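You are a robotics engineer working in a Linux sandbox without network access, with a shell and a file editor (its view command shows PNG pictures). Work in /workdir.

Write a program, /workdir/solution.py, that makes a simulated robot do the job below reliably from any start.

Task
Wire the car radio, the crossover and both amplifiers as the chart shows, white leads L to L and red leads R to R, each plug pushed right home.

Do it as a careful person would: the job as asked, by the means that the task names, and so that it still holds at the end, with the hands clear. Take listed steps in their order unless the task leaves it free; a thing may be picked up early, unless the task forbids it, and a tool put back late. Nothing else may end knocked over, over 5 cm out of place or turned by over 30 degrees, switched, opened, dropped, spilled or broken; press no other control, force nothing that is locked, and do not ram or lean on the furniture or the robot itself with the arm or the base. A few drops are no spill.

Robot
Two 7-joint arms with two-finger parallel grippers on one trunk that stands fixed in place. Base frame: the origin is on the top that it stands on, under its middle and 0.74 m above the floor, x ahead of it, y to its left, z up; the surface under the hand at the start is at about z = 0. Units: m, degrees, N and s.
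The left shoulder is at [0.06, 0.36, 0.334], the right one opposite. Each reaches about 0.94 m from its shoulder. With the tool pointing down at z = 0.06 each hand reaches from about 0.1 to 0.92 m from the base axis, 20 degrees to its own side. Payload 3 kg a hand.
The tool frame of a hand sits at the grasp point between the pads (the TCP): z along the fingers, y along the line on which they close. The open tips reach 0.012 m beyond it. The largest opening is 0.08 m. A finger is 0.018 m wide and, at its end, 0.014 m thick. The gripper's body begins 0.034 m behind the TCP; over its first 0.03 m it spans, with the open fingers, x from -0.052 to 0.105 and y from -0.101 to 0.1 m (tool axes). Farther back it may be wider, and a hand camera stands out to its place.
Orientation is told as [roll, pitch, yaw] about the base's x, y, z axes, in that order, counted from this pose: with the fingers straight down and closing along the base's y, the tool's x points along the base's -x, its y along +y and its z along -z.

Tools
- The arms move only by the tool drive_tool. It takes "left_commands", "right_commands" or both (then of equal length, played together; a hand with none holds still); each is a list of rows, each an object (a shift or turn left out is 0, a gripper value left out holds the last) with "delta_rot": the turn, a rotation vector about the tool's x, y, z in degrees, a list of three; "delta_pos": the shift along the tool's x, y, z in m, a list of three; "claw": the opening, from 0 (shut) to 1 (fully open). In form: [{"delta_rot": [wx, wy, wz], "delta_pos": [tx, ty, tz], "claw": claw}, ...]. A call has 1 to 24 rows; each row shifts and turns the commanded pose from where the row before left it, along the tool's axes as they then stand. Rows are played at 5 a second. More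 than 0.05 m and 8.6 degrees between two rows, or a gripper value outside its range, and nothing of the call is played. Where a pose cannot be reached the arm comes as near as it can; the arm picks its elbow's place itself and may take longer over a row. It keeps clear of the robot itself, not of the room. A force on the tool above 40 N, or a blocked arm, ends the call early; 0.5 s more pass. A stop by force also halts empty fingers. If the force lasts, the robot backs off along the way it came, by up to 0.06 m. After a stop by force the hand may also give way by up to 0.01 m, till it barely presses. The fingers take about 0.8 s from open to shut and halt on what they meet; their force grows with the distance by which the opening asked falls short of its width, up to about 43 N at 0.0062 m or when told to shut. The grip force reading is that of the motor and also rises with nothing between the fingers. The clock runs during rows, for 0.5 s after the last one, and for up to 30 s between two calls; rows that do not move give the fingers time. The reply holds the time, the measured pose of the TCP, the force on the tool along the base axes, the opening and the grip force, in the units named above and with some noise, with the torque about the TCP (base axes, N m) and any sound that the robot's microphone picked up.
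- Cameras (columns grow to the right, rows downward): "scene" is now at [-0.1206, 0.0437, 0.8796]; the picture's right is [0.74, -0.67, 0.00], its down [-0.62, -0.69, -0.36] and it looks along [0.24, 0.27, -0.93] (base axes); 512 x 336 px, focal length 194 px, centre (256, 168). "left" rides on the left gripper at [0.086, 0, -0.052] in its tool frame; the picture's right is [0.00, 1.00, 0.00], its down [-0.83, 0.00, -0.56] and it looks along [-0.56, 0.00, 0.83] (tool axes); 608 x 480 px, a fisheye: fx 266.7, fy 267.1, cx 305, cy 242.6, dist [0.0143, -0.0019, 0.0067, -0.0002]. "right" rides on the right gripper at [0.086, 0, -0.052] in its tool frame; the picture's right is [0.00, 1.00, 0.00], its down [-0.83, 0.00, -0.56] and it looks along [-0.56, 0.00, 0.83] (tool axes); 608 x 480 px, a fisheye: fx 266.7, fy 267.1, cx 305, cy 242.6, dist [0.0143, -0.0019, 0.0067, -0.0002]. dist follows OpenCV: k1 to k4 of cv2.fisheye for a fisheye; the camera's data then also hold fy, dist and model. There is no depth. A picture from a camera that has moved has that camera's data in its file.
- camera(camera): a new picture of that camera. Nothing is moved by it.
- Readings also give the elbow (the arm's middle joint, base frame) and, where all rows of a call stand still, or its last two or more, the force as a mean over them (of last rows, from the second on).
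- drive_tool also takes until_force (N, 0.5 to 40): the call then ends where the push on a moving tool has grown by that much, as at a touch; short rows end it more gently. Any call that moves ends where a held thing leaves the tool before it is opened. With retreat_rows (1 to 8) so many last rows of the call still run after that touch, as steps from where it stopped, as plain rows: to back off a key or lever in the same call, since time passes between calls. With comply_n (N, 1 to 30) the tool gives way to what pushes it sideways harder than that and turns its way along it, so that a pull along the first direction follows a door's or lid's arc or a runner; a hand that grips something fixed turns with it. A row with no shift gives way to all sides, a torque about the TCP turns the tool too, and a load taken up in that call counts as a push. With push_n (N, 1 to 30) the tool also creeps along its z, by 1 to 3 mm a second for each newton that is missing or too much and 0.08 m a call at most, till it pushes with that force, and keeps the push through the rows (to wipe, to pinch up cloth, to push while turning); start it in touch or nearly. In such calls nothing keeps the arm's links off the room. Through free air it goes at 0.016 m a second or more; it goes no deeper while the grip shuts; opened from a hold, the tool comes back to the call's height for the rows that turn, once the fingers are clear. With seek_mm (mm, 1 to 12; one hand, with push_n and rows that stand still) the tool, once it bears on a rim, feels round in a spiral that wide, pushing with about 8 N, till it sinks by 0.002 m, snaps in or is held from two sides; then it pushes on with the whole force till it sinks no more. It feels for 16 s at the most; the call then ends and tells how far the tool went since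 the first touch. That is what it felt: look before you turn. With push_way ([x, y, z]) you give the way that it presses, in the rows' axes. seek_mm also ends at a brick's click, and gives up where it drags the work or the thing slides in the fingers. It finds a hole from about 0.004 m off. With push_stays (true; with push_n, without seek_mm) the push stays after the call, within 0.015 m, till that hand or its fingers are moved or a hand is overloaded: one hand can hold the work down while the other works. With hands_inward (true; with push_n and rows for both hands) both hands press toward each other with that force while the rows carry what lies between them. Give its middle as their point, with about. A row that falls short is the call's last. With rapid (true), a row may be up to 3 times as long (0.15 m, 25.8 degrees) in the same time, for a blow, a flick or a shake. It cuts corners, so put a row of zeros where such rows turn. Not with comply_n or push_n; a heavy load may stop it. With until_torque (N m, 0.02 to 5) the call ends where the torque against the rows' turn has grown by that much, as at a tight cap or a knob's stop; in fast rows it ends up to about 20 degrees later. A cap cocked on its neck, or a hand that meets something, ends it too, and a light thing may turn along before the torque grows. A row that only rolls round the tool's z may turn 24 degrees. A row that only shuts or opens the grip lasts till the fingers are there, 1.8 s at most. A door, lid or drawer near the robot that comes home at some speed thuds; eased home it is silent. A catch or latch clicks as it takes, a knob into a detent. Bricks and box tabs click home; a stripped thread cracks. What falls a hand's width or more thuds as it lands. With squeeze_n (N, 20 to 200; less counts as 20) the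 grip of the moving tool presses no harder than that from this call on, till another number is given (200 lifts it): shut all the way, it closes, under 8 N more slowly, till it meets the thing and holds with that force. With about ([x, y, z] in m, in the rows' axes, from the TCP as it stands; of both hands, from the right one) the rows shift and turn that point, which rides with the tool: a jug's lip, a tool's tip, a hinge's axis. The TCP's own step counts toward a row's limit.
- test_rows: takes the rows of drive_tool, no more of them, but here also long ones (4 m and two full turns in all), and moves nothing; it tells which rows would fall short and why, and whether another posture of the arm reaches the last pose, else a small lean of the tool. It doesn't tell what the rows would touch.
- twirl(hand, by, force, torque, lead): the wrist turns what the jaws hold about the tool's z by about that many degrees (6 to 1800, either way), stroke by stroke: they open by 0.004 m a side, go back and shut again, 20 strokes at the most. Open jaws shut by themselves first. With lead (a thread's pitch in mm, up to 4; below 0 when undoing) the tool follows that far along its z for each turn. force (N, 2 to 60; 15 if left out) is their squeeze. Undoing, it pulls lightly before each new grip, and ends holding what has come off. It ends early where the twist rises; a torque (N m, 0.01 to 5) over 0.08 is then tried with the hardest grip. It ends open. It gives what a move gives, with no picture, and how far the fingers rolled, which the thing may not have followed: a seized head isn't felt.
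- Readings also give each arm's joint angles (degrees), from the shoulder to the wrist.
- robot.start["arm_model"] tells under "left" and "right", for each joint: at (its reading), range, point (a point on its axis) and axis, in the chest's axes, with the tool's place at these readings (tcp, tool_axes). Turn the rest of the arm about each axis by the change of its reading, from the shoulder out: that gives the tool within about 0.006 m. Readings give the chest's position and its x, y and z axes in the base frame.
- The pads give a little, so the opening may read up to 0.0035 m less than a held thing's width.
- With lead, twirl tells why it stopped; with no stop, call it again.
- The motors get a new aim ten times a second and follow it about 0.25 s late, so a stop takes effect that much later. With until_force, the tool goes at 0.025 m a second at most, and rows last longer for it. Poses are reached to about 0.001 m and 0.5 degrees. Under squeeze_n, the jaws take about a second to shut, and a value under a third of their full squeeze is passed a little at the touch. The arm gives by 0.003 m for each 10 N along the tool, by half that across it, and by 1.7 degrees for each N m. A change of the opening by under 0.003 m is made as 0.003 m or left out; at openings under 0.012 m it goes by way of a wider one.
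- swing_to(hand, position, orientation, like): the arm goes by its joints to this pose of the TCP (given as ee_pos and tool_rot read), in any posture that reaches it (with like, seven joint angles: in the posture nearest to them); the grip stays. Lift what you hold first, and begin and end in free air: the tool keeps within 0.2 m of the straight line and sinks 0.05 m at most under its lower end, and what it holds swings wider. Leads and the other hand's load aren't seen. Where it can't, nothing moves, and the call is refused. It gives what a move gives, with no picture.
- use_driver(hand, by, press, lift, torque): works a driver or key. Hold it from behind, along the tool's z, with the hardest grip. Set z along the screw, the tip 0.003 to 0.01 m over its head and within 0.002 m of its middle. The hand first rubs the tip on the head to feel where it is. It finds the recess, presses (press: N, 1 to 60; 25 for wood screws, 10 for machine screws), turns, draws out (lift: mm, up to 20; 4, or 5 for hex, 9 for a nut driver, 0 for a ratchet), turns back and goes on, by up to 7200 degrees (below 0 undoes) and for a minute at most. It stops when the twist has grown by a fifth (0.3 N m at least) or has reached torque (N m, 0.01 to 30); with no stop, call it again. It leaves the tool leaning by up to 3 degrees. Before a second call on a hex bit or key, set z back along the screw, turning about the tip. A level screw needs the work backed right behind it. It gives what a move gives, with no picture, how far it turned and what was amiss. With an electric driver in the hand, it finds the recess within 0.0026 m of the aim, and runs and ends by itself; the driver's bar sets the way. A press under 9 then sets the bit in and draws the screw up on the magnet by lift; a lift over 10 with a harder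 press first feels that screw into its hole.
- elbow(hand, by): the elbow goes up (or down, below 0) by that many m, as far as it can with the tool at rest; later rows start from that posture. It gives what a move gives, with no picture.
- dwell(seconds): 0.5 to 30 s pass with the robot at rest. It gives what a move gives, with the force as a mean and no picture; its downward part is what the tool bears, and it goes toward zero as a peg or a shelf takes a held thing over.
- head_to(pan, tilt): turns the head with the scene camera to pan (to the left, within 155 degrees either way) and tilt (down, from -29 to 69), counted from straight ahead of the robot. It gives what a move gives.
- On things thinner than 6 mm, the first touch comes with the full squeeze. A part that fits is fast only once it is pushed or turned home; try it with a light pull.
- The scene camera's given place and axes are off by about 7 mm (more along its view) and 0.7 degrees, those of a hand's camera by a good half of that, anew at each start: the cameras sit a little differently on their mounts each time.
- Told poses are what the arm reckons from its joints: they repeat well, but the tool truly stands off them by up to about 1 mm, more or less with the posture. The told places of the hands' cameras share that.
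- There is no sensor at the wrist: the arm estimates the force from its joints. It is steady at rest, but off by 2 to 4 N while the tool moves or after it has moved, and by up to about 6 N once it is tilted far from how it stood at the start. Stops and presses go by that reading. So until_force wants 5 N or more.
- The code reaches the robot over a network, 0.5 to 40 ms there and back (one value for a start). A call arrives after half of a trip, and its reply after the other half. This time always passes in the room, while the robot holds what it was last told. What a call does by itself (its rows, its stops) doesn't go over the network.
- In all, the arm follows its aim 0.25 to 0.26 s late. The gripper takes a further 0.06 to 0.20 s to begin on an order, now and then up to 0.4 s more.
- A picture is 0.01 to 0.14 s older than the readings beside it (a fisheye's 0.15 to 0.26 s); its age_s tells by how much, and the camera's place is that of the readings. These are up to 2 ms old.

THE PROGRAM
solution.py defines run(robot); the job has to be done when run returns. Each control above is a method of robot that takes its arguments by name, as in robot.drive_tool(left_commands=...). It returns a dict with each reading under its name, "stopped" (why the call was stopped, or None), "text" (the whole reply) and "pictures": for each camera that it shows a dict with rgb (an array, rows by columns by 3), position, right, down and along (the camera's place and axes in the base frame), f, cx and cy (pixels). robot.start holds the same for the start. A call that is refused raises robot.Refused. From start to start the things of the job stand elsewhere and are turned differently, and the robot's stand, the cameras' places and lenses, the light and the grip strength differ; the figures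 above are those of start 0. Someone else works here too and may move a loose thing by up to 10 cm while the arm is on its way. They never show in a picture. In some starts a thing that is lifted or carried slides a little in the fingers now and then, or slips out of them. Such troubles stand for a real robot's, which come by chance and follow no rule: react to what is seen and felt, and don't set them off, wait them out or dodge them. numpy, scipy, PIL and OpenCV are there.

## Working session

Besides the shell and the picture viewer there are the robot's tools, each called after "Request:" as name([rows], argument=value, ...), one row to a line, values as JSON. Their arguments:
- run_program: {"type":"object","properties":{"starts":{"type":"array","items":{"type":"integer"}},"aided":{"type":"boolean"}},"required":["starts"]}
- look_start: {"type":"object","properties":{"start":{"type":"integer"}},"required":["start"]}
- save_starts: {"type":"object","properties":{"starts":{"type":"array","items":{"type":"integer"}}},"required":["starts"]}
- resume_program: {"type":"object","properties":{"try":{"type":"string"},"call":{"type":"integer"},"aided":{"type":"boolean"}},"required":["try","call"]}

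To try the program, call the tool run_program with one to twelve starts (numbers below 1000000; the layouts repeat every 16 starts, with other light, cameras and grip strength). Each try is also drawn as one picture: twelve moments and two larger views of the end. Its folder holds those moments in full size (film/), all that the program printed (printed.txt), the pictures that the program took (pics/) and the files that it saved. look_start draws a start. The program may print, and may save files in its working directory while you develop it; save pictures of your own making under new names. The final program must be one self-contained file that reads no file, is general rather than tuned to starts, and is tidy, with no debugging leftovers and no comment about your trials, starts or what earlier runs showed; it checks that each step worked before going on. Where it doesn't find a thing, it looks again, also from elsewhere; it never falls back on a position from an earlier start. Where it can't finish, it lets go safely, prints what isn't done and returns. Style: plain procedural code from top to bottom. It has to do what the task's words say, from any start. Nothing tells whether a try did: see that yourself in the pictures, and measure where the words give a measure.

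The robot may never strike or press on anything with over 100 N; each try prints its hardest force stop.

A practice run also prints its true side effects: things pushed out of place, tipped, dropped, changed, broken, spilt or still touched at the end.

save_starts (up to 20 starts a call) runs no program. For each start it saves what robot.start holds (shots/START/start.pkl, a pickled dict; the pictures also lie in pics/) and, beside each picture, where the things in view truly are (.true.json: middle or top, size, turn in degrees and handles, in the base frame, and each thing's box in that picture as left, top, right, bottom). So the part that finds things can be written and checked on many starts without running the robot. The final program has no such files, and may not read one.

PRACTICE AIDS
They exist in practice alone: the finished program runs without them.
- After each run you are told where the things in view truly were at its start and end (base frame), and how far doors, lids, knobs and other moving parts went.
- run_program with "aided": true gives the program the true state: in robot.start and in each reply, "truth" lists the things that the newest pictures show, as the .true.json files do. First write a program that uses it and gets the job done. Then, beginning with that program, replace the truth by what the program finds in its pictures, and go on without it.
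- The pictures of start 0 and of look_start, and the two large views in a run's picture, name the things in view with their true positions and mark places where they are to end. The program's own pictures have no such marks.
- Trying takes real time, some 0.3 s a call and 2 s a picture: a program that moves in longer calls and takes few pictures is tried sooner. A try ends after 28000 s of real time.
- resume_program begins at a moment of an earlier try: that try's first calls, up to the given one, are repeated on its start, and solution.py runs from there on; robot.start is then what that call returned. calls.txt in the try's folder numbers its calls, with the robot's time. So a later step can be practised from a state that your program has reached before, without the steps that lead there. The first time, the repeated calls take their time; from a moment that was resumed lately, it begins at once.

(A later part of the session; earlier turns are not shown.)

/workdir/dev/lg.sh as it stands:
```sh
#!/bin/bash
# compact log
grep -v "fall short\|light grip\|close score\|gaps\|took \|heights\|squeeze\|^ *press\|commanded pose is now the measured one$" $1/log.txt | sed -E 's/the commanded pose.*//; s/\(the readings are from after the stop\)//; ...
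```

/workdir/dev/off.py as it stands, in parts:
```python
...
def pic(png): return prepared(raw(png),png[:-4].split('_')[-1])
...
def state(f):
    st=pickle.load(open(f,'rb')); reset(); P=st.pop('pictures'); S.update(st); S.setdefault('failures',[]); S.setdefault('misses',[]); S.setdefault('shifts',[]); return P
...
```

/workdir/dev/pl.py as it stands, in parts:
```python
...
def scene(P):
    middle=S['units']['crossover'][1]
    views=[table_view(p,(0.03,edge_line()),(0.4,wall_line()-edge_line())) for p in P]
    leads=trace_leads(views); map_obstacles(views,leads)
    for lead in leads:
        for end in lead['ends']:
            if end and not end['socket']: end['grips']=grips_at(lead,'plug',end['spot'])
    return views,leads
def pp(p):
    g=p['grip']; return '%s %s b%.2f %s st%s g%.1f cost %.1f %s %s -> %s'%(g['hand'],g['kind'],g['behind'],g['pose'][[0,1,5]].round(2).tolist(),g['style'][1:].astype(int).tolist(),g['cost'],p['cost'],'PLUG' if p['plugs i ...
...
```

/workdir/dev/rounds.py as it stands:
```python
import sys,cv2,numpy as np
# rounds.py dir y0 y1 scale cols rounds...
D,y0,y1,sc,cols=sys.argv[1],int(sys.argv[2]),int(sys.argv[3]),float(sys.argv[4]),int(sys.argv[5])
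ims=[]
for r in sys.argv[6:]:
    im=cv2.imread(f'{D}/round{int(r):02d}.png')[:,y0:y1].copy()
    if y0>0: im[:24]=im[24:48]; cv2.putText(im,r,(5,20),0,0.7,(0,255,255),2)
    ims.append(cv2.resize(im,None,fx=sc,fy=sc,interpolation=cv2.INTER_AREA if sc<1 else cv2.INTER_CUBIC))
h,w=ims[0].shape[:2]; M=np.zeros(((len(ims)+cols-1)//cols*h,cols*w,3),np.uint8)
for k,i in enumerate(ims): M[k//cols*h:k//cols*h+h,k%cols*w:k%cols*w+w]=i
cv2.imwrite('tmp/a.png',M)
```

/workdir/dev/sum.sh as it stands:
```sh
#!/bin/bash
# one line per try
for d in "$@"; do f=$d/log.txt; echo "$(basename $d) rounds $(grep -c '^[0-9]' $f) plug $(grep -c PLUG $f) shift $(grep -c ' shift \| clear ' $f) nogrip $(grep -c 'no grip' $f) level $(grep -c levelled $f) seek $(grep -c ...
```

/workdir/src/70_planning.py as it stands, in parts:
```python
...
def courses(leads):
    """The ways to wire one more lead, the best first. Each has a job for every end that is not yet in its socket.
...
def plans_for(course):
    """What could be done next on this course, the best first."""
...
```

Request:
run_program(starts=[37,40,42,46,32,33,34,35])

```text
start 37: the program ran to its end; ended at 1344 s after 779 calls; force stops 0; side effects: none; picture: runs/031_start37/film.png
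truly, at the start (base frame, m): white audio lead middle [0.209, 0.288, 0.003]; white plug middle [0.215, 0.157, 0.006], turned -19.0 degrees; red audio lead middle [0.327, 0.361, 0.003]; red plug middle [0.294, 0.234, 0.006], turned -172.0 degrees; red plug middle [0.338, 0.23, 0.006], turned -17.0 degrees; white audio lead middle [0.367, 0.089, 0.003]; white plug middle [0.349, -0.038, 0.006], turned -11.0 degrees; white plug middle [0.393, -0.041, 0.006], turned -11.0 degrees; red audio lead middle [0.115, 0.066, 0.003]; red plug middle [0.113, -0.065, 0.006], turned -159.0 degrees; red plug middle [0.156, -0.059, 0.006], turned -4.0 degrees; white audio lead middle [0.218, -0.293, 0.003]; white plug middle [0.14, -0.188, 0.006], turned 25.0 degrees; white plug middle [0.179, -0.168, 0.006], turned 16.0 degrees; red audio lead middle [0.303, -0.376, 0.003]; red plug middle [0.346, -0.253, 0.006], turned -64.0 degrees
truly, at the end (base frame, m): white audio lead middle [0.304, 0.282, 0.016]; white plug middle [0.386, 0.175, 0.032], turned 55.0 degrees; white plug middle [0.386, 0.332, 0.032], turned 81.0 degrees; red audio lead middle [0.357, 0.224, 0.025]; red plug middle [0.386, 0.138, 0.032], turned -90.0 degrees; red plug middle [0.386, 0.296, 0.032], turned -90.0 degrees; white audio lead middle [0.273, -0.038, 0.014]; white plug middle [0.386, -0.128, 0.032], turned -87.0 degrees; white plug middle [0.386, 0.092, 0.032], turned -76.0 degrees; red audio lead middle [0.269, -0.062, 0.018]; red plug middle [0.386, -0.164, 0.032], turned 88.0 degrees; red plug middle [0.386, 0.056, 0.032], turned -79.0 degrees; white audio lead middle [0.321, -0.149, 0.029]; white plug middle [0.386, -0.317, 0.032], turned -90.0 degrees; white plug middle [0.386, 0.01, 0.032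], turned 91.0 degrees; red audio lead middle [0.301, -0.199, 0.019]
All six leads are wired and every plug is home.

start 40: the program ran to its end; ended at 1382 s after 801 calls; force stops 1, the hardest at 40 N; side effects: none; picture: runs/031_start40/film.png
truly, at the start (base frame, m): white audio lead middle [0.178, 0.563, 0.003]; white plug middle [0.203, 0.434, 0.006], turned 9.0 degrees; white plug middle [0.244, 0.45, 0.006], turned 9.0 degrees; red audio lead middle [0.361, 0.459, 0.003]; red plug middle [0.346, 0.331, 0.006], turned -179.0 degrees; red plug middle [0.39, 0.329, 0.006], turned -8.0 degrees; white audio lead middle [0.336, 0.264, 0.003]; white plug middle [0.336, 0.149, 0.006], turned -63.0 degrees; white plug middle [0.379, 0.14, 0.006], turned -23.0 degrees; red audio lead middle [0.247, 0.305, 0.003]; red plug middle [0.173, 0.197, 0.006], turned 169.0 degrees; red plug middle [0.213, 0.179, 0.006], turned -39.0 degrees; white audio lead middle [0.131, -0.115, 0.003]; white plug middle [0.204, -0.006, 0.006], turned -37.0 degrees; red audio lead middle [0.381, -0.119, 0.003]; red plug middle [0.347, -0.01, 0.006], turned -133.0 degrees
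truly, at the end (base frame, m): white audio lead middle [0.263, 0.45, 0.026]; white plug middle [0.386, 0.532, 0.032], turned 89.0 degrees; white plug middle [0.386, 0.374, 0.032], turned 89.0 degrees; red audio lead middle [0.264, 0.431, 0.017]; red plug middle [0.386, 0.496, 0.032], turned -91.0 degrees; red plug middle [0.386, 0.338, 0.032], turned -104.0 degrees; white audio lead middle [0.284, 0.159, 0.015]; white plug middle [0.386, 0.072, 0.032], turned -89.0 degrees; white plug middle [0.386, 0.292, 0.032], turned -84.0 degrees; red audio lead middle [0.328, 0.152, 0.021]; red plug middle [0.386, 0.036, 0.032], turned 74.0 degrees; red plug middle [0.386, 0.256, 0.032], turned -91.0 degrees; white audio lead middle [0.295, 0.048, 0.013]; white plug middle [0.386, 0.21, 0.032], turned 94.0 degrees; white plug middle [0.386, -0.118, 0.032], turned -95.0 degrees; red audio lead middle [0.325, 0.009, 0.024]
All six leads are wired and every plug is home.

start 42: the program did not end by itself; ended at 700 s after 457 calls; force stops 0; side effects: none; picture: runs/031_start42/film.png
truly, at the start (base frame, m): white audio lead middle [0.239, 0.286, 0.003]; red audio lead middle [0.367, 0.263, 0.003]; red plug middle [0.346, 0.134, 0.006], turned -167.0 degrees; red plug middle [0.39, 0.134, 0.006], turned -12.0 degrees; white audio lead middle [0.303, 0.092, 0.003]; white plug middle [0.304, -0.04, 0.006], turned 8.0 degrees; white plug middle [0.347, -0.029, 0.006], turned 7.0 degrees; red audio lead middle [0.147, 0.125, 0.003]; red plug middle [0.119, -0.003, 0.006], turned -170.0 degrees; white audio lead middle [0.287, -0.253, 0.003]; white plug middle [0.261, -0.128, 0.006], turned -170.0 degrees; white plug middle [0.305, -0.121, 0.006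], turned 2.0 degrees; red audio lead middle [0.277, -0.381, 0.004]; red plug middle [0.301, -0.249, 0.006], turned 166.0 degrees; red plug middle [0.342, -0.272, 0.006], turned -25.0 degrees
truly, at the end (base frame, m): white audio lead middle [0.262, 0.255, 0.016]; white plug middle [0.386, 0.175, 0.032], turned 97.0 degrees; white plug middle [0.386, 0.332, 0.032], turned -81.0 degrees; red audio lead middle [0.269, 0.212, 0.003]; red plug middle [0.328, 0.129, 0.007], turned 98.0 degrees; red plug middle [0.383, 0.119, 0.006], turned -123.0 degrees; white audio lead middle [0.27, -0.015, 0.014]; white plug middle [0.386, -0.128, 0.032], turned -78.0 degrees; white plug middle [0.386, 0.092, 0.032], turned -83.0 degrees; red audio lead middle [0.147, 0.125, 0.003]; red plug middle [0.119, -0.003, 0.006], turned -170.0 degrees; red plug middle [0.163, -0.005, 0.006], turned -5.0 degrees; white audio lead middle [0.185, -0.188, 0.006]; white plug middle [0.206, -0.12, 0.006], turned -55.0 degrees; white plug middle [0.203, -0.106, 0.007], turned 5.0 degrees; red audio lead middle [0.294, -0.191, 0.018]

start 46: the program ran to its end; ended at 1424 s after 858 calls; force stops 0; side effects: none; picture: runs/031_start46/film.png
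truly, at the start (base frame, m): white audio lead middle [0.186, 0.466, 0.003]; white plug middle [0.206, 0.336, 0.006], turned 7.0 degrees; white plug middle [0.247, 0.35, 0.006], turned 6.0 degrees; red audio lead middle [0.375, 0.475, 0.003]; red plug middle [0.337, 0.36, 0.006], turned 159.0 degrees; red plug middle [0.376, 0.34, 0.006], turned -32.0 degrees; white audio lead middle [0.329, 0.175, 0.003]; white plug middle [0.331, 0.044, 0.006], turned -1.0 degrees; white plug middle [0.374, 0.052, 0.006], turned -2.0 degrees; red audio lead middle [0.22, 0.187, 0.003]; red plug middle [0.148, 0.078, 0.006], turned 169.0 degrees; red plug middle [0.188, 0.06, 0.006], turned -36.0 degrees; white audio lead middle [0.326, -0.076, 0.003]; white plug middle [0.236, 0.02, 0.006], turned 5.0 degrees; white plug middle [0.274, 0.043, 0.006], turned 23.0 degrees; red audio lead middle [0.309, -0.171, 0.004]
truly, at the end (base frame, m): white audio lead middle [0.306, 0.609, 0.003]; white plug middle [0.431, 0.629, 0.006], turned -43.0 degrees; white plug middle [0.432, 0.647, 0.006], turned 93.0 degrees; red audio lead middle [0.268, 0.392, 0.017]; red plug middle [0.386, 0.338, 0.032], turned 86.0 degrees; red plug middle [0.386, 0.496, 0.032], turned -90.0 degrees; white audio lead middle [0.271, 0.193, 0.014]; white plug middle [0.386, 0.072, 0.032], turned -84.0 degrees; white plug middle [0.386, 0.292, 0.032], turned -55.0 degrees; red audio lead middle [0.274, 0.147, 0.014]; red plug middle [0.386, 0.036, 0.032], turned -91.0 degrees; red plug middle [0.386, 0.256, 0.032], turned 97.0 degrees; white audio lead middle [0.306, 0.042, 0.019]; white plug middle [0.386, 0.21, 0.032], turned 95.0 degrees; white plug middle [0.386, -0.118, 0.032], turned 89.0 degrees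; red audio lead middle [0.294, 0.012, 0.018]
Not done: these sockets are not wired as the chart shows: radio white, in white

start 32: the program ran to its end; ended at 1422 s after 844 calls; force stops 0; side effects: none; picture: runs/031_start32/film.png
truly, at the start (base frame, m): white audio lead middle [0.225, 0.588, 0.003]; white plug middle [0.207, 0.458, 0.006], turned -9.0 degrees; white plug middle [0.251, 0.46, 0.006], turned -10.0 degrees; red audio lead middle [0.36, 0.463, 0.003]; red plug middle [0.347, 0.336, 0.006], turned -176.0 degrees; red plug middle [0.391, 0.334, 0.006], turned -7.0 degrees; white audio lead middle [0.323, 0.239, 0.003]; white plug middle [0.347, 0.11, 0.006], turned 8.0 degrees; white plug middle [0.388, 0.125, 0.006], turned 8.0 degrees; red audio lead middle [0.241, 0.311, 0.003]; red plug middle [0.177, 0.197, 0.006], turned 172.0 degrees; red plug middle [0.218, 0.182, 0.006], turned -32.0 degrees; white audio lead middle [0.144, -0.029, 0.004]; white plug middle [0.142, 0.099, 0.006], turned 2.0 degrees; red audio lead middle [0.208, -0.098, 0.003]; red plug middle [0.16, 0.023, 0.006], turned -162.0 degrees
truly, at the end (base frame, m): white audio lead middle [0.262, 0.447, 0.017]; white plug middle [0.386, 0.374, 0.032], turned 91.0 degrees; white plug middle [0.386, 0.532, 0.032], turned 89.0 degrees; red audio lead middle [0.265, 0.408, 0.016]; red plug middle [0.386, 0.338, 0.032], turned 89.0 degrees; red plug middle [0.386, 0.496, 0.032], turned -90.0 degrees; white audio lead middle [0.269, 0.178, 0.017]; white plug middle [0.386, 0.072, 0.032], turned 28.0 degrees; white plug middle [0.386, 0.292, 0.032], turned 86.0 degrees; red audio lead middle [0.27, 0.146, 0.014]; red plug middle [0.386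, 0.036, 0.032], turned 84.0 degrees; red plug middle [0.386, 0.256, 0.032], turned 82.0 degrees; white audio lead middle [0.291, 0.046, 0.017]; white plug middle [0.386, 0.21, 0.032], turned -96.0 degrees; white plug middle [0.386, -0.118, 0.032], turned -94.0 degrees; red audio lead middle [0.293, 0.008, 0.016]
All six leads are wired and every plug is home.

start 33: the program ran to its end; ended at 1923 s after 1070 calls; force stops 1, the hardest at 40 N; side effects: none; picture: runs/031_start33/film.png
truly, at the start (base frame, m): white audio lead middle [0.238, 0.452, 0.003]; white plug middle [0.188, 0.331, 0.006], turned -28.0 degrees; white plug middle [0.231, 0.322, 0.006], turned -28.0 degrees; red audio lead middle [0.287, 0.384, 0.003]; red plug middle [0.277, 0.25, 0.006], turned -154.0 degrees; red plug middle [0.317, 0.268, 0.006], turned 17.0 degrees; white audio lead middle [0.288, 0.136, 0.005]; white plug middle [0.301, 0.013, 0.006], turned -161.0 degrees; white plug middle [0.336, 0.009, 0.006], turned -162.0 degrees; red audio lead middle [0.225, 0.086, 0.003]; red plug middle [0.238, -0.046, 0.006], turned -14.0 degrees; white audio lead middle [0.247, -0.291, 0.006]; white plug middle [0.231, -0.162, 0.006], turned 9.0 degrees; red audio lead middle [0.29, -0.22, 0.003]; red plug middle [0.282, -0.089, 0.006], turned 177.0 degrees; red plug middle [0.326, -0.094, 0.006], turned -15.0 degrees
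truly, at the end (base frame, m): white audio lead middle [0.353, 0.333, 0.033]; white plug middle [0.386, 0.432, 0.032], turned -91.0 degrees; white plug middle [0.386, 0.274, 0.032], turned -92.0 degrees; red audio lead middle [0.341, 0.322, 0.013]; red plug middle [0.386, 0.238, 0.032], turned -92.0 degrees; red plug middle [0.386, 0.396, 0.032], turned -93.0 degrees; white audio lead middle [0.281, 0.07, 0.014]; white plug middle [0.386, -0.027, 0.031], turned 85.0 degrees; white plug middle [0.386, 0.192, 0.032], turned -87.0 degrees; red audio lead middle [0.282, 0.022, 0.03]; red plug middle [0.386, -0.064, 0.032], turned -87.0 degrees; red plug middle [0.386, 0.156, 0.032], turned -90.0 degrees; white audio lead middle [0.352, -0.056, 0.023]; white plug middle [0.386, -0.217, 0.032], turned 87.0 degrees; white plug middle [0.386, 0.11, 0.031], turned 88.0 degrees; red audio lead middle [0.293, -0.087, 0.023]
All six leads are wired and every plug is home.

start 34: the program ran to its end; ended at 1788 s after 1003 calls; force stops 0; side effects: none; picture: runs/031_start34/film.png
truly, at the start (base frame, m): white audio lead middle [0.297, 0.353, 0.006]; white plug middle [0.218, 0.251, 0.006], turned -45.0 degrees; white plug middle [0.25, 0.239, 0.007], turned 10.0 degrees; red audio lead middle [0.298, 0.303, 0.003]; red plug middle [0.284, 0.174, 0.006], turned -2.0 degrees; red plug middle [0.327, 0.173, 0.006], turned -3.0 degrees; white audio lead middle [0.326, 0.097, 0.009]; white plug middle [0.324, 0.009, 0.006], turned -45.0 degrees; white plug middle [0.367, -0.003, 0.006], turned -21.0 degrees; red audio lead middle [0.189, 0.046, 0.003]; red plug middle [0.209, -0.084, 0.006], turned -149.0 degrees; red plug middle [0.25, -0.07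, 0.006], turned 6.0 degrees; white audio lead middle [0.16, -0.214, 0.003]; red audio lead middle [0.299, -0.263, 0.003]; red plug middle [0.297, -0.133, 0.006], turned 173.0 degrees; red plug middle [0.341, -0.14, 0.006], turned -20.0 degrees
truly, at the end (base frame, m): white audio lead middle [0.275, 0.247, 0.018]; white plug middle [0.386, 0.174, 0.032], turned -90.0 degrees; white plug middle [0.386, 0.332, 0.032], turned 90.0 degrees; red audio lead middle [0.292, 0.192, 0.032]; red plug middle [0.386, 0.138, 0.032], turned -42.0 degrees; red plug middle [0.386, 0.295, 0.032], turned 108.0 degrees; white audio lead middle [0.283, -0.03, 0.019]; white plug middle [0.386, -0.128, 0.032], turned -85.0 degrees; white plug middle [0.386, 0.092, 0.032], turned 88.0 degrees; red audio lead middle [0.269, -0.055, 0.013]; red plug middle [0.386, -0.164, 0.032], turned 84.0 degrees; red plug middle [0.386, 0.056, 0.032], turned -12.0 degrees; white audio lead middle [0.314, -0.155, 0.024]; white plug middle [0.386, -0.318, 0.032], turned 87.0 degrees; white plug middle [0.385, 0.01, 0.032], turned -113.0 degrees; red audio lead middle [0.294, -0.19, 0.015]
All six leads are wired and every plug is home.

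start 35: the program ran to its end; ended at 2147 s after 1223 calls; force stops 2, the hardest at 40 N; side effects: none; picture: runs/031_start35/film.png
truly, at the start (base frame, m): white audio lead middle [0.255, 0.327, 0.003]; red audio lead middle [0.356, 0.265, 0.003]; red plug middle [0.333, 0.139, 0.006], turned -175.0 degrees; red plug middle [0.378, 0.133, 0.006], turned -12.0 degrees; white audio lead middle [0.322, 0.104, 0.003]; white plug middle [0.309, -0.027, 0.006], turned -9.0 degrees; white plug middle [0.352, -0.024, 0.006], turned -6.0 degrees; red audio lead middle [0.226, 0.133, 0.003]; white audio lead middle [0.281, -0.383, 0.003]; red audio lead middle [0.347, -0.314, 0.003]; red plug middle [0.325, -0.185, 0.006], turned -171.0 degrees; red plug middle [0.369, -0.186, 0.006], turned -22.0 degrees
truly, at the end (base frame, m): white audio lead middle [0.296, 0.236, 0.03]; white plug middle [0.386, 0.332, 0.032], turned 91.0 degrees; white plug middle [0.386, 0.174, 0.032], turned 90.0 degrees; red audio lead middle [0.267, 0.233, 0.015]; red plug middle [0.386, 0.296, 0.032], turned -95.0 degrees; red plug middle [0.386, 0.138, 0.032], turned 95.0 degrees; white audio lead middle [0.27, -0.011, 0.014]; white plug middle [0.386, -0.128, 0.032], turned -81.0 degrees; white plug middle [0.386, 0.092, 0.032], turned -88.0 degrees; red audio lead middle [0.274, -0.048, 0.026]; red plug middle [0.386, 0.056, 0.032], turned -90.0 degrees; red plug middle [0.386, -0.164, 0.032], turned -90.0 degrees; white audio lead middle [0.333, -0.147, 0.029]; white plug middle [0.386, 0.01, 0.032], turned -90.0 degrees; white plug middle [0.386, -0.318, 0.032], turned -91.0 degrees; red audio lead middle [0.293, -0.191, 0.014]
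All six leads are wired and every plug is home.
```

```bash
cd /workdir; dev/sum.sh runs/031_*; echo; tail -20 runs/031_start42/printed.txt | cut -c1-200; dev/lg.sh runs/031_start42 200 | tail -8; tail -3 runs/031_start42/calls.txt; echo; dev/lg.sh runs/031_start46 200
```

```text
031_start32 rounds 23 plug 15 shift 7 nogrip 1 level 2 seek 2 pop 1 thud 0 stop40 0 carry 1 shake 0 mend 0 arm 0 | All six leads are wired and every plug is home.
031_start33 rounds 30 plug 19 shift 10 nogrip 0 level 1 seek 4 pop 2 thud 0 stop40 1 carry 4 shake 0 mend 0 arm 0 | All six leads are wired and every plug is home.
031_start34 rounds 30 plug 12 shift 21 nogrip 2 level 1 seek 2 pop 0 thud 0 stop40 0 carry 0 shake 0 mend 0 arm 0 | All six leads are wired and every plug is home.
031_start35 rounds 37 plug 13 shift 25 nogrip 4 level 4 seek 0 pop 1 thud 0 stop40 2 carry 3 shake 0 mend 0 arm 0 | All six leads are wired and every plug is home.
031_start37 rounds 21 plug 12 shift 8 nogrip 0 level 2 seek 1 pop 0 thud 0 stop40 0 carry 1 shake 0 mend 0 arm 0 | All six leads are wired and every plug is home.
031_start40 rounds 23 plug 13 shift 9 nogrip 2 level 2 seek 0 pop 0 thud 0 stop40 1 carry 0 shake 0 mend 0 arm 0 | All six leads are wired and every plug is home.
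031_start42 rounds 13 plug 6 shift 8 nogrip 1 level 0 seek 0 pop 0 thud 0 stop40 0 carry 0 shake 0 mend 0 arm 0 | 
031_start46 rounds 30 plug 12 shift 8 nogrip 2 level 0 seek 1 pop 0 thud 0 stop40 0 carry 1 shake 7 mend 0 arm 0 | Not done: these sockets are not wired as the chart shows: radio white, in white

9 t=453 c304 in4 left plug [0.252,0.156,0.015,-94.2] [0,0,12,0] cost 0.6 PLUG radio/white [0.37,0.33,-0.02] | w10 w5 w6 r8 r5 r3
10 t=514 c344 in5 right plug [0.214,0.192,0.014,96] [0,180,0,0] cost 0.4 PLUG in/white [0.36,0.17,180.04] | w10 w6 w70 r7 r7 r4
11 t=572 c382 in6 left plug [0.345,0.136,0.016,-88.2] [0,0,0,5] cost 6.1 shift in/red [0.32,0.14,1.8] | w11 w8 w65 r7 r9 r4
12 t=615 c408 in6 left cord b0.08 [0.285,-0.21,0.012,-89.8] [0,180,0,0] cost 2.5 shift low/white [0.16,-0.16,-149.8] | w11 w8 w7 r7 r4 r7
 not in reach left [ 0.229 -0.246 0.012 0. 0. -188.2 ] [ 0.138 -0.146 0.027 0. 0. -248.2 ]
 not in reach left [ 0.229 -0.246 0.012 0. 0. -8.2 ] [ 0.138 -0.146 0.027 0. 0. -68.2 ]
13 t=668 c436 in6 left cord b0.09 [0.145,-0.183,0.012,-247.2] [0,30,0,0] cost 3.6 shift low/white [0.22,-0.08,-247.2] | w12 w7 w9 r7 r4 r7
 no grip [ 0.0004 -0.0002 0.003 ] 0.015
455 699.2 s swing_to
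456 700.2 s dwell
457 700.2 s camera

1 t=54 c45 in0 right cord b0.24 [0.317,0.272,0.012,-8.2] cost 3.0 shift high/white [0.1,0.15,51.8] | w5 w6 w14 r8 r3 r4
2 t=118 c71 in0 left plug [0.321,0.158,0.014,1.2] cost 0.0 PLUG high/white [0.36,0.29,-0.08] | w5 w21 w6 r5 r5 r7
3 t=176 c113 in1 left cord b0.06 [0.252,0.104,0.012,-46.8] cost 1.9 shift treble/white [0.27,0.1,-16.8] | w7 w5 w13 r3 r8 r6
4 t=218 c139 in1 left plug [0.326,0.069,0.015,-43.8] [0,0,0,2.5] cost 0.3 PLUG treble/white [0.36,0.07,-0.16] | w6 w6 w13 r3 r6 r7
5 t=265 c179 in2 right plug [0.274,0.04,0.014,121.8] cost 0.1 PLUG bass/white [0.36,-0.12,0.08] | w8 w5 w13 r4 r6 r8
 push -14.0:0 -12.5:3 -11.4:7 -11.0:10 -10.5:12 -10.0:15 -9.0:19 -6.3:15 -4.6:15 -1.7:18 -0.2:18 1.0:21
 seek None [17.7 -3.4 3.9] the held thing left the tool; the comma
 push
6 t=350 c229 in2 left plug [0.243,0.008,0.014,-55.8] [0,180,0,0] cost 0.2 PLUG low/white [0.36,0.21,-180.08] | w8 w4 w41 r7 r8 r4
7 t=413 c267 in3 left plug [0.352,-0.099,0.017,-125.2] [0,-10,0,8] cost 1.6 PLUG bass/white [0.36,-0.12,0.08] | w8 w13 w6 r3 r6 r8
8 t=464 c307 in4 left cord b0.26 [0.369,0.574,0.014,5.2] [0,0,-9,0] cost 3.0 shift radio/red [0.11,0.7,65.2] | w8 w13 w5 r4 r6 r8
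9 t=526 c332 in4 left cord b0.25 [0.152,0.556,0.015,40] [0,0,24,0] cost 5.6 shift radio/white [0.1,0.67,100] | w8 w15 w6 r9 r4 r6
 carry ended stopped in row 4 (left hand): the arm was blocked;
10 t=596 c360 in4 left cord b0.16 [0.131,0.645,0.012,-28.8] cost 3.1 shift in/red [0.17,0.64,31.2] | w8 w16 w80 r7 r9 r7
 ! call 364 t=607.5 drive_tool left: row 2 (row 2: joint 4 at its end (1 is at the shoulder); short by 0.016 m and 0.0 degrees)
 ! call 365 t=608.6 drive_tool left: row 3 (row 3: the arm would meet the robot's body; short by 0.004 m and 0.0 degrees)
 no grip [-0.0003 0. 0.0535] 0.0168
11 t=627 c381 in4 left cord b0.11 [0.172,0.623,0.014,-36.8] [0,0,-9,0] cost 3.2 shift in/red [0.14,0.67,23.2] | w9 w14 w80 r7 r9 r6
12 t=675 c405 in4 | w8 w16 w80 r10 r6 r8
 shaken left None [ 0.25 -0.001 0.16 -0.2 0.1 -89.9 ]
13 t=703 c421 in4 left plug [0.259,0.668,0.014,7.2] cost 0.3 PLUG in/red [0.36,0.34,-0.08] | w8 w13 w80 r8 r4 r5
14 t=769 c460 in5 | w9 w12 w80 r6 r5 r7
 shaken left None [ 0.249 0.001 0.159 0.3 0.1 -90.2 ]
15 t=797 c477 in5 left plug [0.287,0.593,0.014,-16] [0,20,0,0] cost 1.9 PLUG radio/red [0.36,0.5,0.06] | w8 w13 w80 r7 r4 r8
 no grip [-0.0001 -0.0004 0.0104] 0.0221
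16 t=824 c499 in5 left cord b0.07 [0.252,0.536,0.014,70.8] [0,0,12,0] cost 3.3 shift radio/red [0.28,0.53,10.8] | w9 w16 w80 r7 r10 r6
17 t=870 c524 in5 | w9 w15 w80 r6 r10 r7
 shaken left None [ 0.249 -0.001 0.161 0.2 0.1 -90.2 ]
18 t=898 c540 in5 left plug [0.333,0.541,0.014,10.8] cost 0.1 PLUG radio/red [0.36,0.5,0.06] | w10 w13 w80 r6 r8 r4
19 t=955 c581 in6 left plug [0.188,0.061,0.013,-114] cost 0.1 PLUG high/red [0.36,0.26,-0.08] | w9 w14 w80 r8 r5 r7
20 t=1012 c621 in7 right plug [0.15,0.077,0.014,67.8] [0,180,0,0] cost 0.3 PLUG treble/red [0.36,0.04,179.84] | w10 w12 w80 r8 r8 r5
21 t=1082 c660 in8 left cord b0.27 [0.232,-0.19,0.012,-89.8] cost 2.1 shift bass/red [0.11,0.04,-179.8] | w11 w16 w80 r8 r8 r6
22 t=1152 c686 in8 left plug [0.276,-0.069,0.014,-36] cost 0.1 PLUG low/red [0.36,0.17,-0.08] | w10 w12 w80 r8 r8 r3
23 t=1217 c727 in9 left plug [0.255,-0.107,0.014,-73.8] cost 0.3 PLUG bass/red [0.36,-0.15,0.08] | w11 w13 w80 r8 r7 r4
24 t=1269 c766 in10 | w11 w20 w80 r8 r7 r7
25 t=1288 c779 in10 | w11 w22 w80 r8 r7 r7
 shaken left None [ 0.25 0.001 0.159 -0.1 0.2 -89.8 ]
 shaken right None [ 0.25 -0. 0.159 -0.1 0.4 89.8 ]
26 t=1326 c800 in10 | w12 w21 w80 r8 r7 r7
27 t=1345 c813 in10 | w13 w20 w80 r8 r8 r7
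28 t=1366 c826 in10 | w12 w21 w80 r9 r8 r6
 shaken left None [ 0.25 0.001 0.16 0. 0.2 -89.8 ]
 shaken right None [ 0.251 -0. 0.16 0.1 0.1 89.5 ]
29 t=1405 c845 in10 | w14 w23 w80 r8 r7 r7
30 t=1424 c858 in10 | w12 w22 w80 r8 r7 r7
```

```bash
cd /workdir && ls -la runs/031_start42 | head -40 | cut -c20-100; cat runs/031_start42/printed.txt | tail -30 | cut -c1-200; ls runs/031_start42/pics | tail -5; python3 dev/rounds.py runs/031_start46 700 1212 0.75 4 8 9 10 11 12 13 14 30
```

```text
 agent    4096 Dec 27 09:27 .
 agent    4096 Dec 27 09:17 ..
 agent    9408 Jan  1  1970 calls.txt
 agent    4096 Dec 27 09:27 film
 agent 1568841 Jan  1  1970 film.png
 agent    5442 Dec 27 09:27 log.txt
 agent 5258623 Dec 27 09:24 notes.pkl
 agent    4096 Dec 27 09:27 pics
 agent       0 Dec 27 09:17 printed.txt
 agent  537479 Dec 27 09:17 round01.png
 agent  550396 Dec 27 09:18 round02.png
 agent  549353 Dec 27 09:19 round03.png
 agent  552081 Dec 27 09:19 round04.png
 agent  551262 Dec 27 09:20 round05.png
 agent  549775 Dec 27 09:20 round06.png
 agent  548938 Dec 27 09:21 round07.png
 agent  558896 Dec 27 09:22 round08.png
 agent  552292 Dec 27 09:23 round09.png
 agent  568188 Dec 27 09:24 round10.png
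 agent  572190 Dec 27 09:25 round11.png
 agent  567755 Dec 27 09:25 round12.png
 agent  576348 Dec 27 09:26 round13.png
 agent   80982 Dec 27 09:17 solution.py
 agent 3505773 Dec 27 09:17 state01.pkl
 agent 3505877 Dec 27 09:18 state02.pkl
 agent 3505975 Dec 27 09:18 state03.pkl
 agent 3506071 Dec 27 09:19 state04.pkl
 agent 3506086 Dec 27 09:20 state05.pkl
 agent 3506187 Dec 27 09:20 state06.pkl
 agent 3506196 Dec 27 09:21 state07.pkl
 agent 3506213 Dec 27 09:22 state08.pkl
 agent 3506312 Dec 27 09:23 state09.pkl
 agent 3506320 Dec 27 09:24 state10.pkl
 agent 3506331 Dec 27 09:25 state11.pkl
 agent 3506427 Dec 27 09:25 state12.pkl
 agent 3506714 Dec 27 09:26 state13.pkl
499_left.png
502_left.json
502_left.png
505_right.json
505_right.png
```

View /workdir/tmp/a.png

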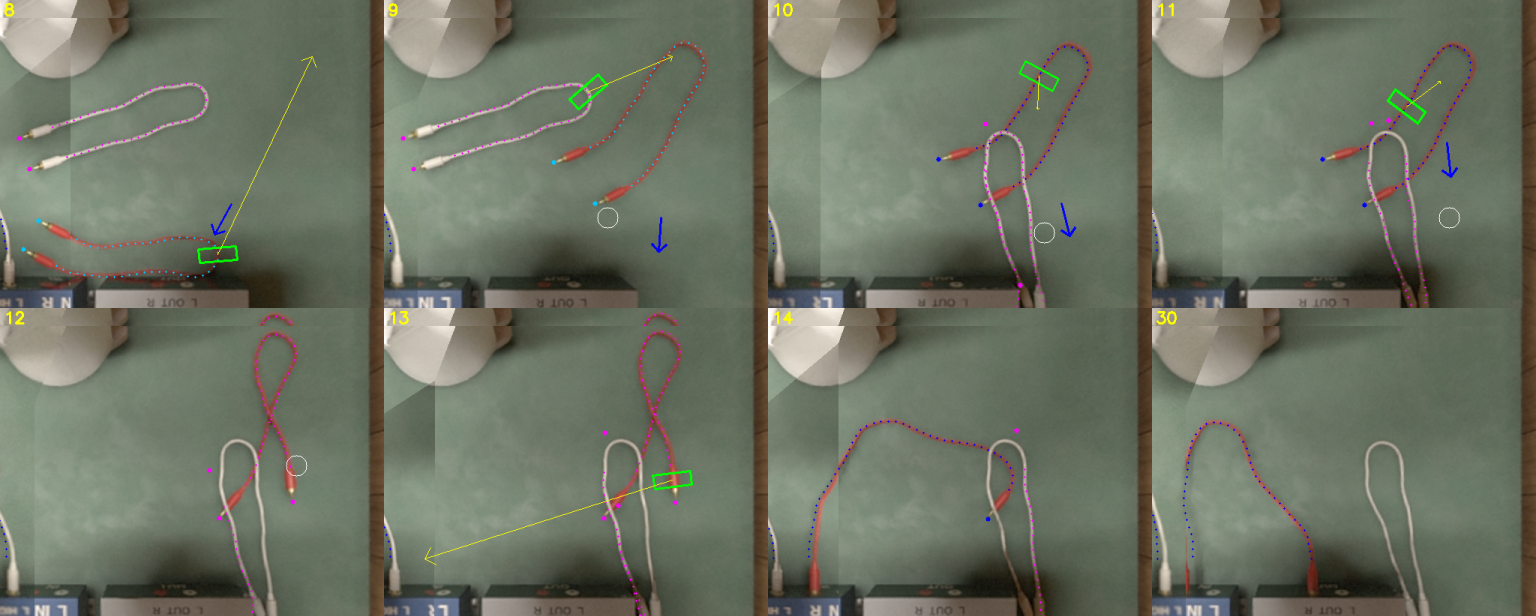

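```bash
cd /workdir && dmesg 2>/dev/null | tail -5; cat /sys/fs/cgroup/memory.events /sys/fs/cgroup/memory.max /sys/fs/cgroup/memory.peak 2>/dev/null; free -m; df -h /workdir | tail -1; du -sh runs; ls runs/031_start42/pics | tail -10; cat > tmp/rp.py <<'E'
exec(open('dev/pl.py').read().split("if __name__")[0])
import resource
D='runs/031_start42'
state(D+'/state13.pkl')
P=[pic(f) for f in sorted(glob.glob(D+'/pics/*.png'))[-4:]]
rss=lambda: resource.getrusage(resource.RUSAGE_SELF).ru_maxrss//1024
t=time.time(); print(rss())
views,leads=scene(P); print('scene',time.time()-t,rss(),[(l['colour'],int(l['cost'])) for l in leads])
for c in courses(leads)[:4]:
    pl=plans_for(c); print(time.time()-t,rss(),[pp(p) for p in pl[:2]])
E
python3 tmp/rp.py
```

```text
               total        used        free      shared  buff/cache   available
Mem:            3984         359        2701          13        1157        3625
Swap:              0           0           0
/dev/vda        252G  9.1G   73G  12% /
7.6G	runs
487_left.json
487_left.png
495_left.json
495_left.png
499_left.json
499_left.png
502_left.json
502_left.png
505_right.json
505_right.png
98
scene 5.474757671356201 404 [('white', 10), ('white', 8), ('white', 8), ('red', 7), ('red', 8), ('red', 3)]
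7.332746982574463 404 ['left cord b0.08 [0.15, -0.17, -113.2] st[180, 0, 0] g0.8 cost 2.6 shift low/white -> [0.18, -0.16, -20.62]', 'left cord b0.09 [0.14, -0.18, -254.2] st[15, 0, 0] g1.1 cost 3.0 shift low/white -> [0.28, -0.02, 44.22]']
8.076337337493896 404 ['right cord b0.15 [0.29, 0.23, 128.4] st[180, 0, 0] g0.9 cost 2.3 shift radio/red -> [0.32, 0.02, 340.85]', 'right cord b0.19 [0.27, 0.26, 109.4] st[180, 0, 0] g1.0 cost 2.5 shift radio/red -> [0.32, 0.02, 368.35]']
9.851829528808594 404 ['left cord b0.17 [0.2, -0.19, -186.2] st[0, 0, 0] g0.8 cost 2.7 shift low/white -> [0.28, -0.03, 55.76]', 'left cord b0.17 [0.2, -0.19, -6.2] st[180, 0, 0] g1.0 cost 2.9 shift low/white -> [0.28, -0.03, 55.76]']
11.850886583328247 404 ['right cord b0.15 [0.29, 0.23, 128.4] st[180, 0, 0] g0.9 cost 2.8 shift in/red -> [0.32, 0.02, 340.85]', 'right cord b0.19 [0.27, 0.26, 109.4] st[180, 0, 0] g1.0 cost 3.0 shift in/red -> [0.32, 0.02, 368.35]']
```

```bash
cd /workdir && grep -n -A8 "^9 t=" runs/031_start46/log.txt | cut -c1-330; sed -n 333,350p runs/031_start46/calls.txt
```

```text
47:9 t=526 c=332 in=4 left cord b0.25 [0.152, 0.556, 0.015, 40.0] [0.0, 0.0, 24.0, 0.0] cost 5.6 shift radio/white [0.1, 0.67, 100.0] | w8/264 w15/258 w6/258 r9/165 r4/165 r6/168
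48-    close score 0.60
49-    took cord moved by [-1.   1.1  0.  10. ] 0.003
50-      ! call 340 t=567.8 drive_tool stopped in row 4 (left hand): the arm was blocked; the commanded pose is now the measured one
51-    carry ended stopped in row 4 (left hand): the arm was blocked; the commanded pose is now the measured one [ 0.217  0.659  0.17   0.3   23.8   99.8  ] 0.003
52-    gaps higw:-0.2 trew:-0.8 loww:-0.2 basw:0.0
53-10 t=596 c=360 in=4 left cord b0.16 [0.131, 0.645, 0.012, -28.8] [0.0, 0.0, 0.0, 0.0] cost 3.1 shift in/red [0.17, 0.64, 31.2] | w8/171 w16/163 w80/163 r7/183 r9/183 r7/183
54-    close score 0.92
55-      ! call 364 t=607.5 drive_tool left hand out of reach, approached as far as the arm can: row 2 (row 2: joint 4 at its end (1 is at the shoulder); short by 0.016 m and 0.0 degrees)
333 534.2 s drive_tool
334 535.2 s dwell
335 535.2 s camera
336 536.4 s drive_tool
337 538.3 s drive_tool
338 540.1 s drive_tool
339 560.8 s drive_tool
340 567.8 s drive_tool
341 571.0 s drive_tool
342 577.2 s drive_tool
343 579.6 s drive_tool
344 580.7 s drive_tool
345 581.5 s drive_tool
346 582.6 s drive_tool
347 584.7 s swing_to
348 586.1 s swing_to
349 587.1 s dwell
350 587.1 s camera
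```

```bash
cd /workdir && cat > tmp/mem.py <<'E'
exec(open('dev/pl.py').read().split("if __name__")[0])
import tracemalloc, resource
tracemalloc.start()
def wrapf(name):
    f=globals()[name]
    def g(*a,**k):
        cur=tracemalloc.get_traced_memory()[0]; tracemalloc.reset_peak(); t=time.time(); r=f(*a,**k)
        st=PK.setdefault(name,[0,0,0,0]); st[0]=max(st[0],(tracemalloc.get_traced_memory()[1]-cur)>>20); st[1]=max(st[1],cur>>20); st[2]+=time.time()-t; st[3]+=1
        return r
    globals()[name]=g
PK={}
for n in ('table_view','plugs_in_view','cord_costs','cord_links','map_obstacles','best_shift','grips_at','settled'): wrapf(n)
for f in sys.argv[1:]:
    views,leads=scene(state(f))
    for c in courses(leads)[:1]: plans_for(c)
for k,v in PK.items(): print(k,'extra MB',v[0],'base',v[1],'time %.1f'%v[2],v[3])
print(resource.getrusage(resource.RUSAGE_SELF).ru_maxrss//1024)
E
python3 tmp/mem.py runs/031_start42/state13.pkl runs/031_start35/state05.pkl runs/031_start46/state30.pkl
```

```text
table_view extra MB 86 base 127 time 2.2 12
plugs_in_view extra MB 71 base 225 time 2.8 24
settled extra MB 0 base 225 time 6.1 224
cord_costs extra MB 169 base 224 time 2.1 6
cord_links extra MB 5 base 224 time 5.4 7
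map_obstacles extra MB 36 base 143 time 0.3 3
grips_at extra MB 10 base 159 time 1.1 90
best_shift extra MB 21 base 81 time 3.6 28
509
```

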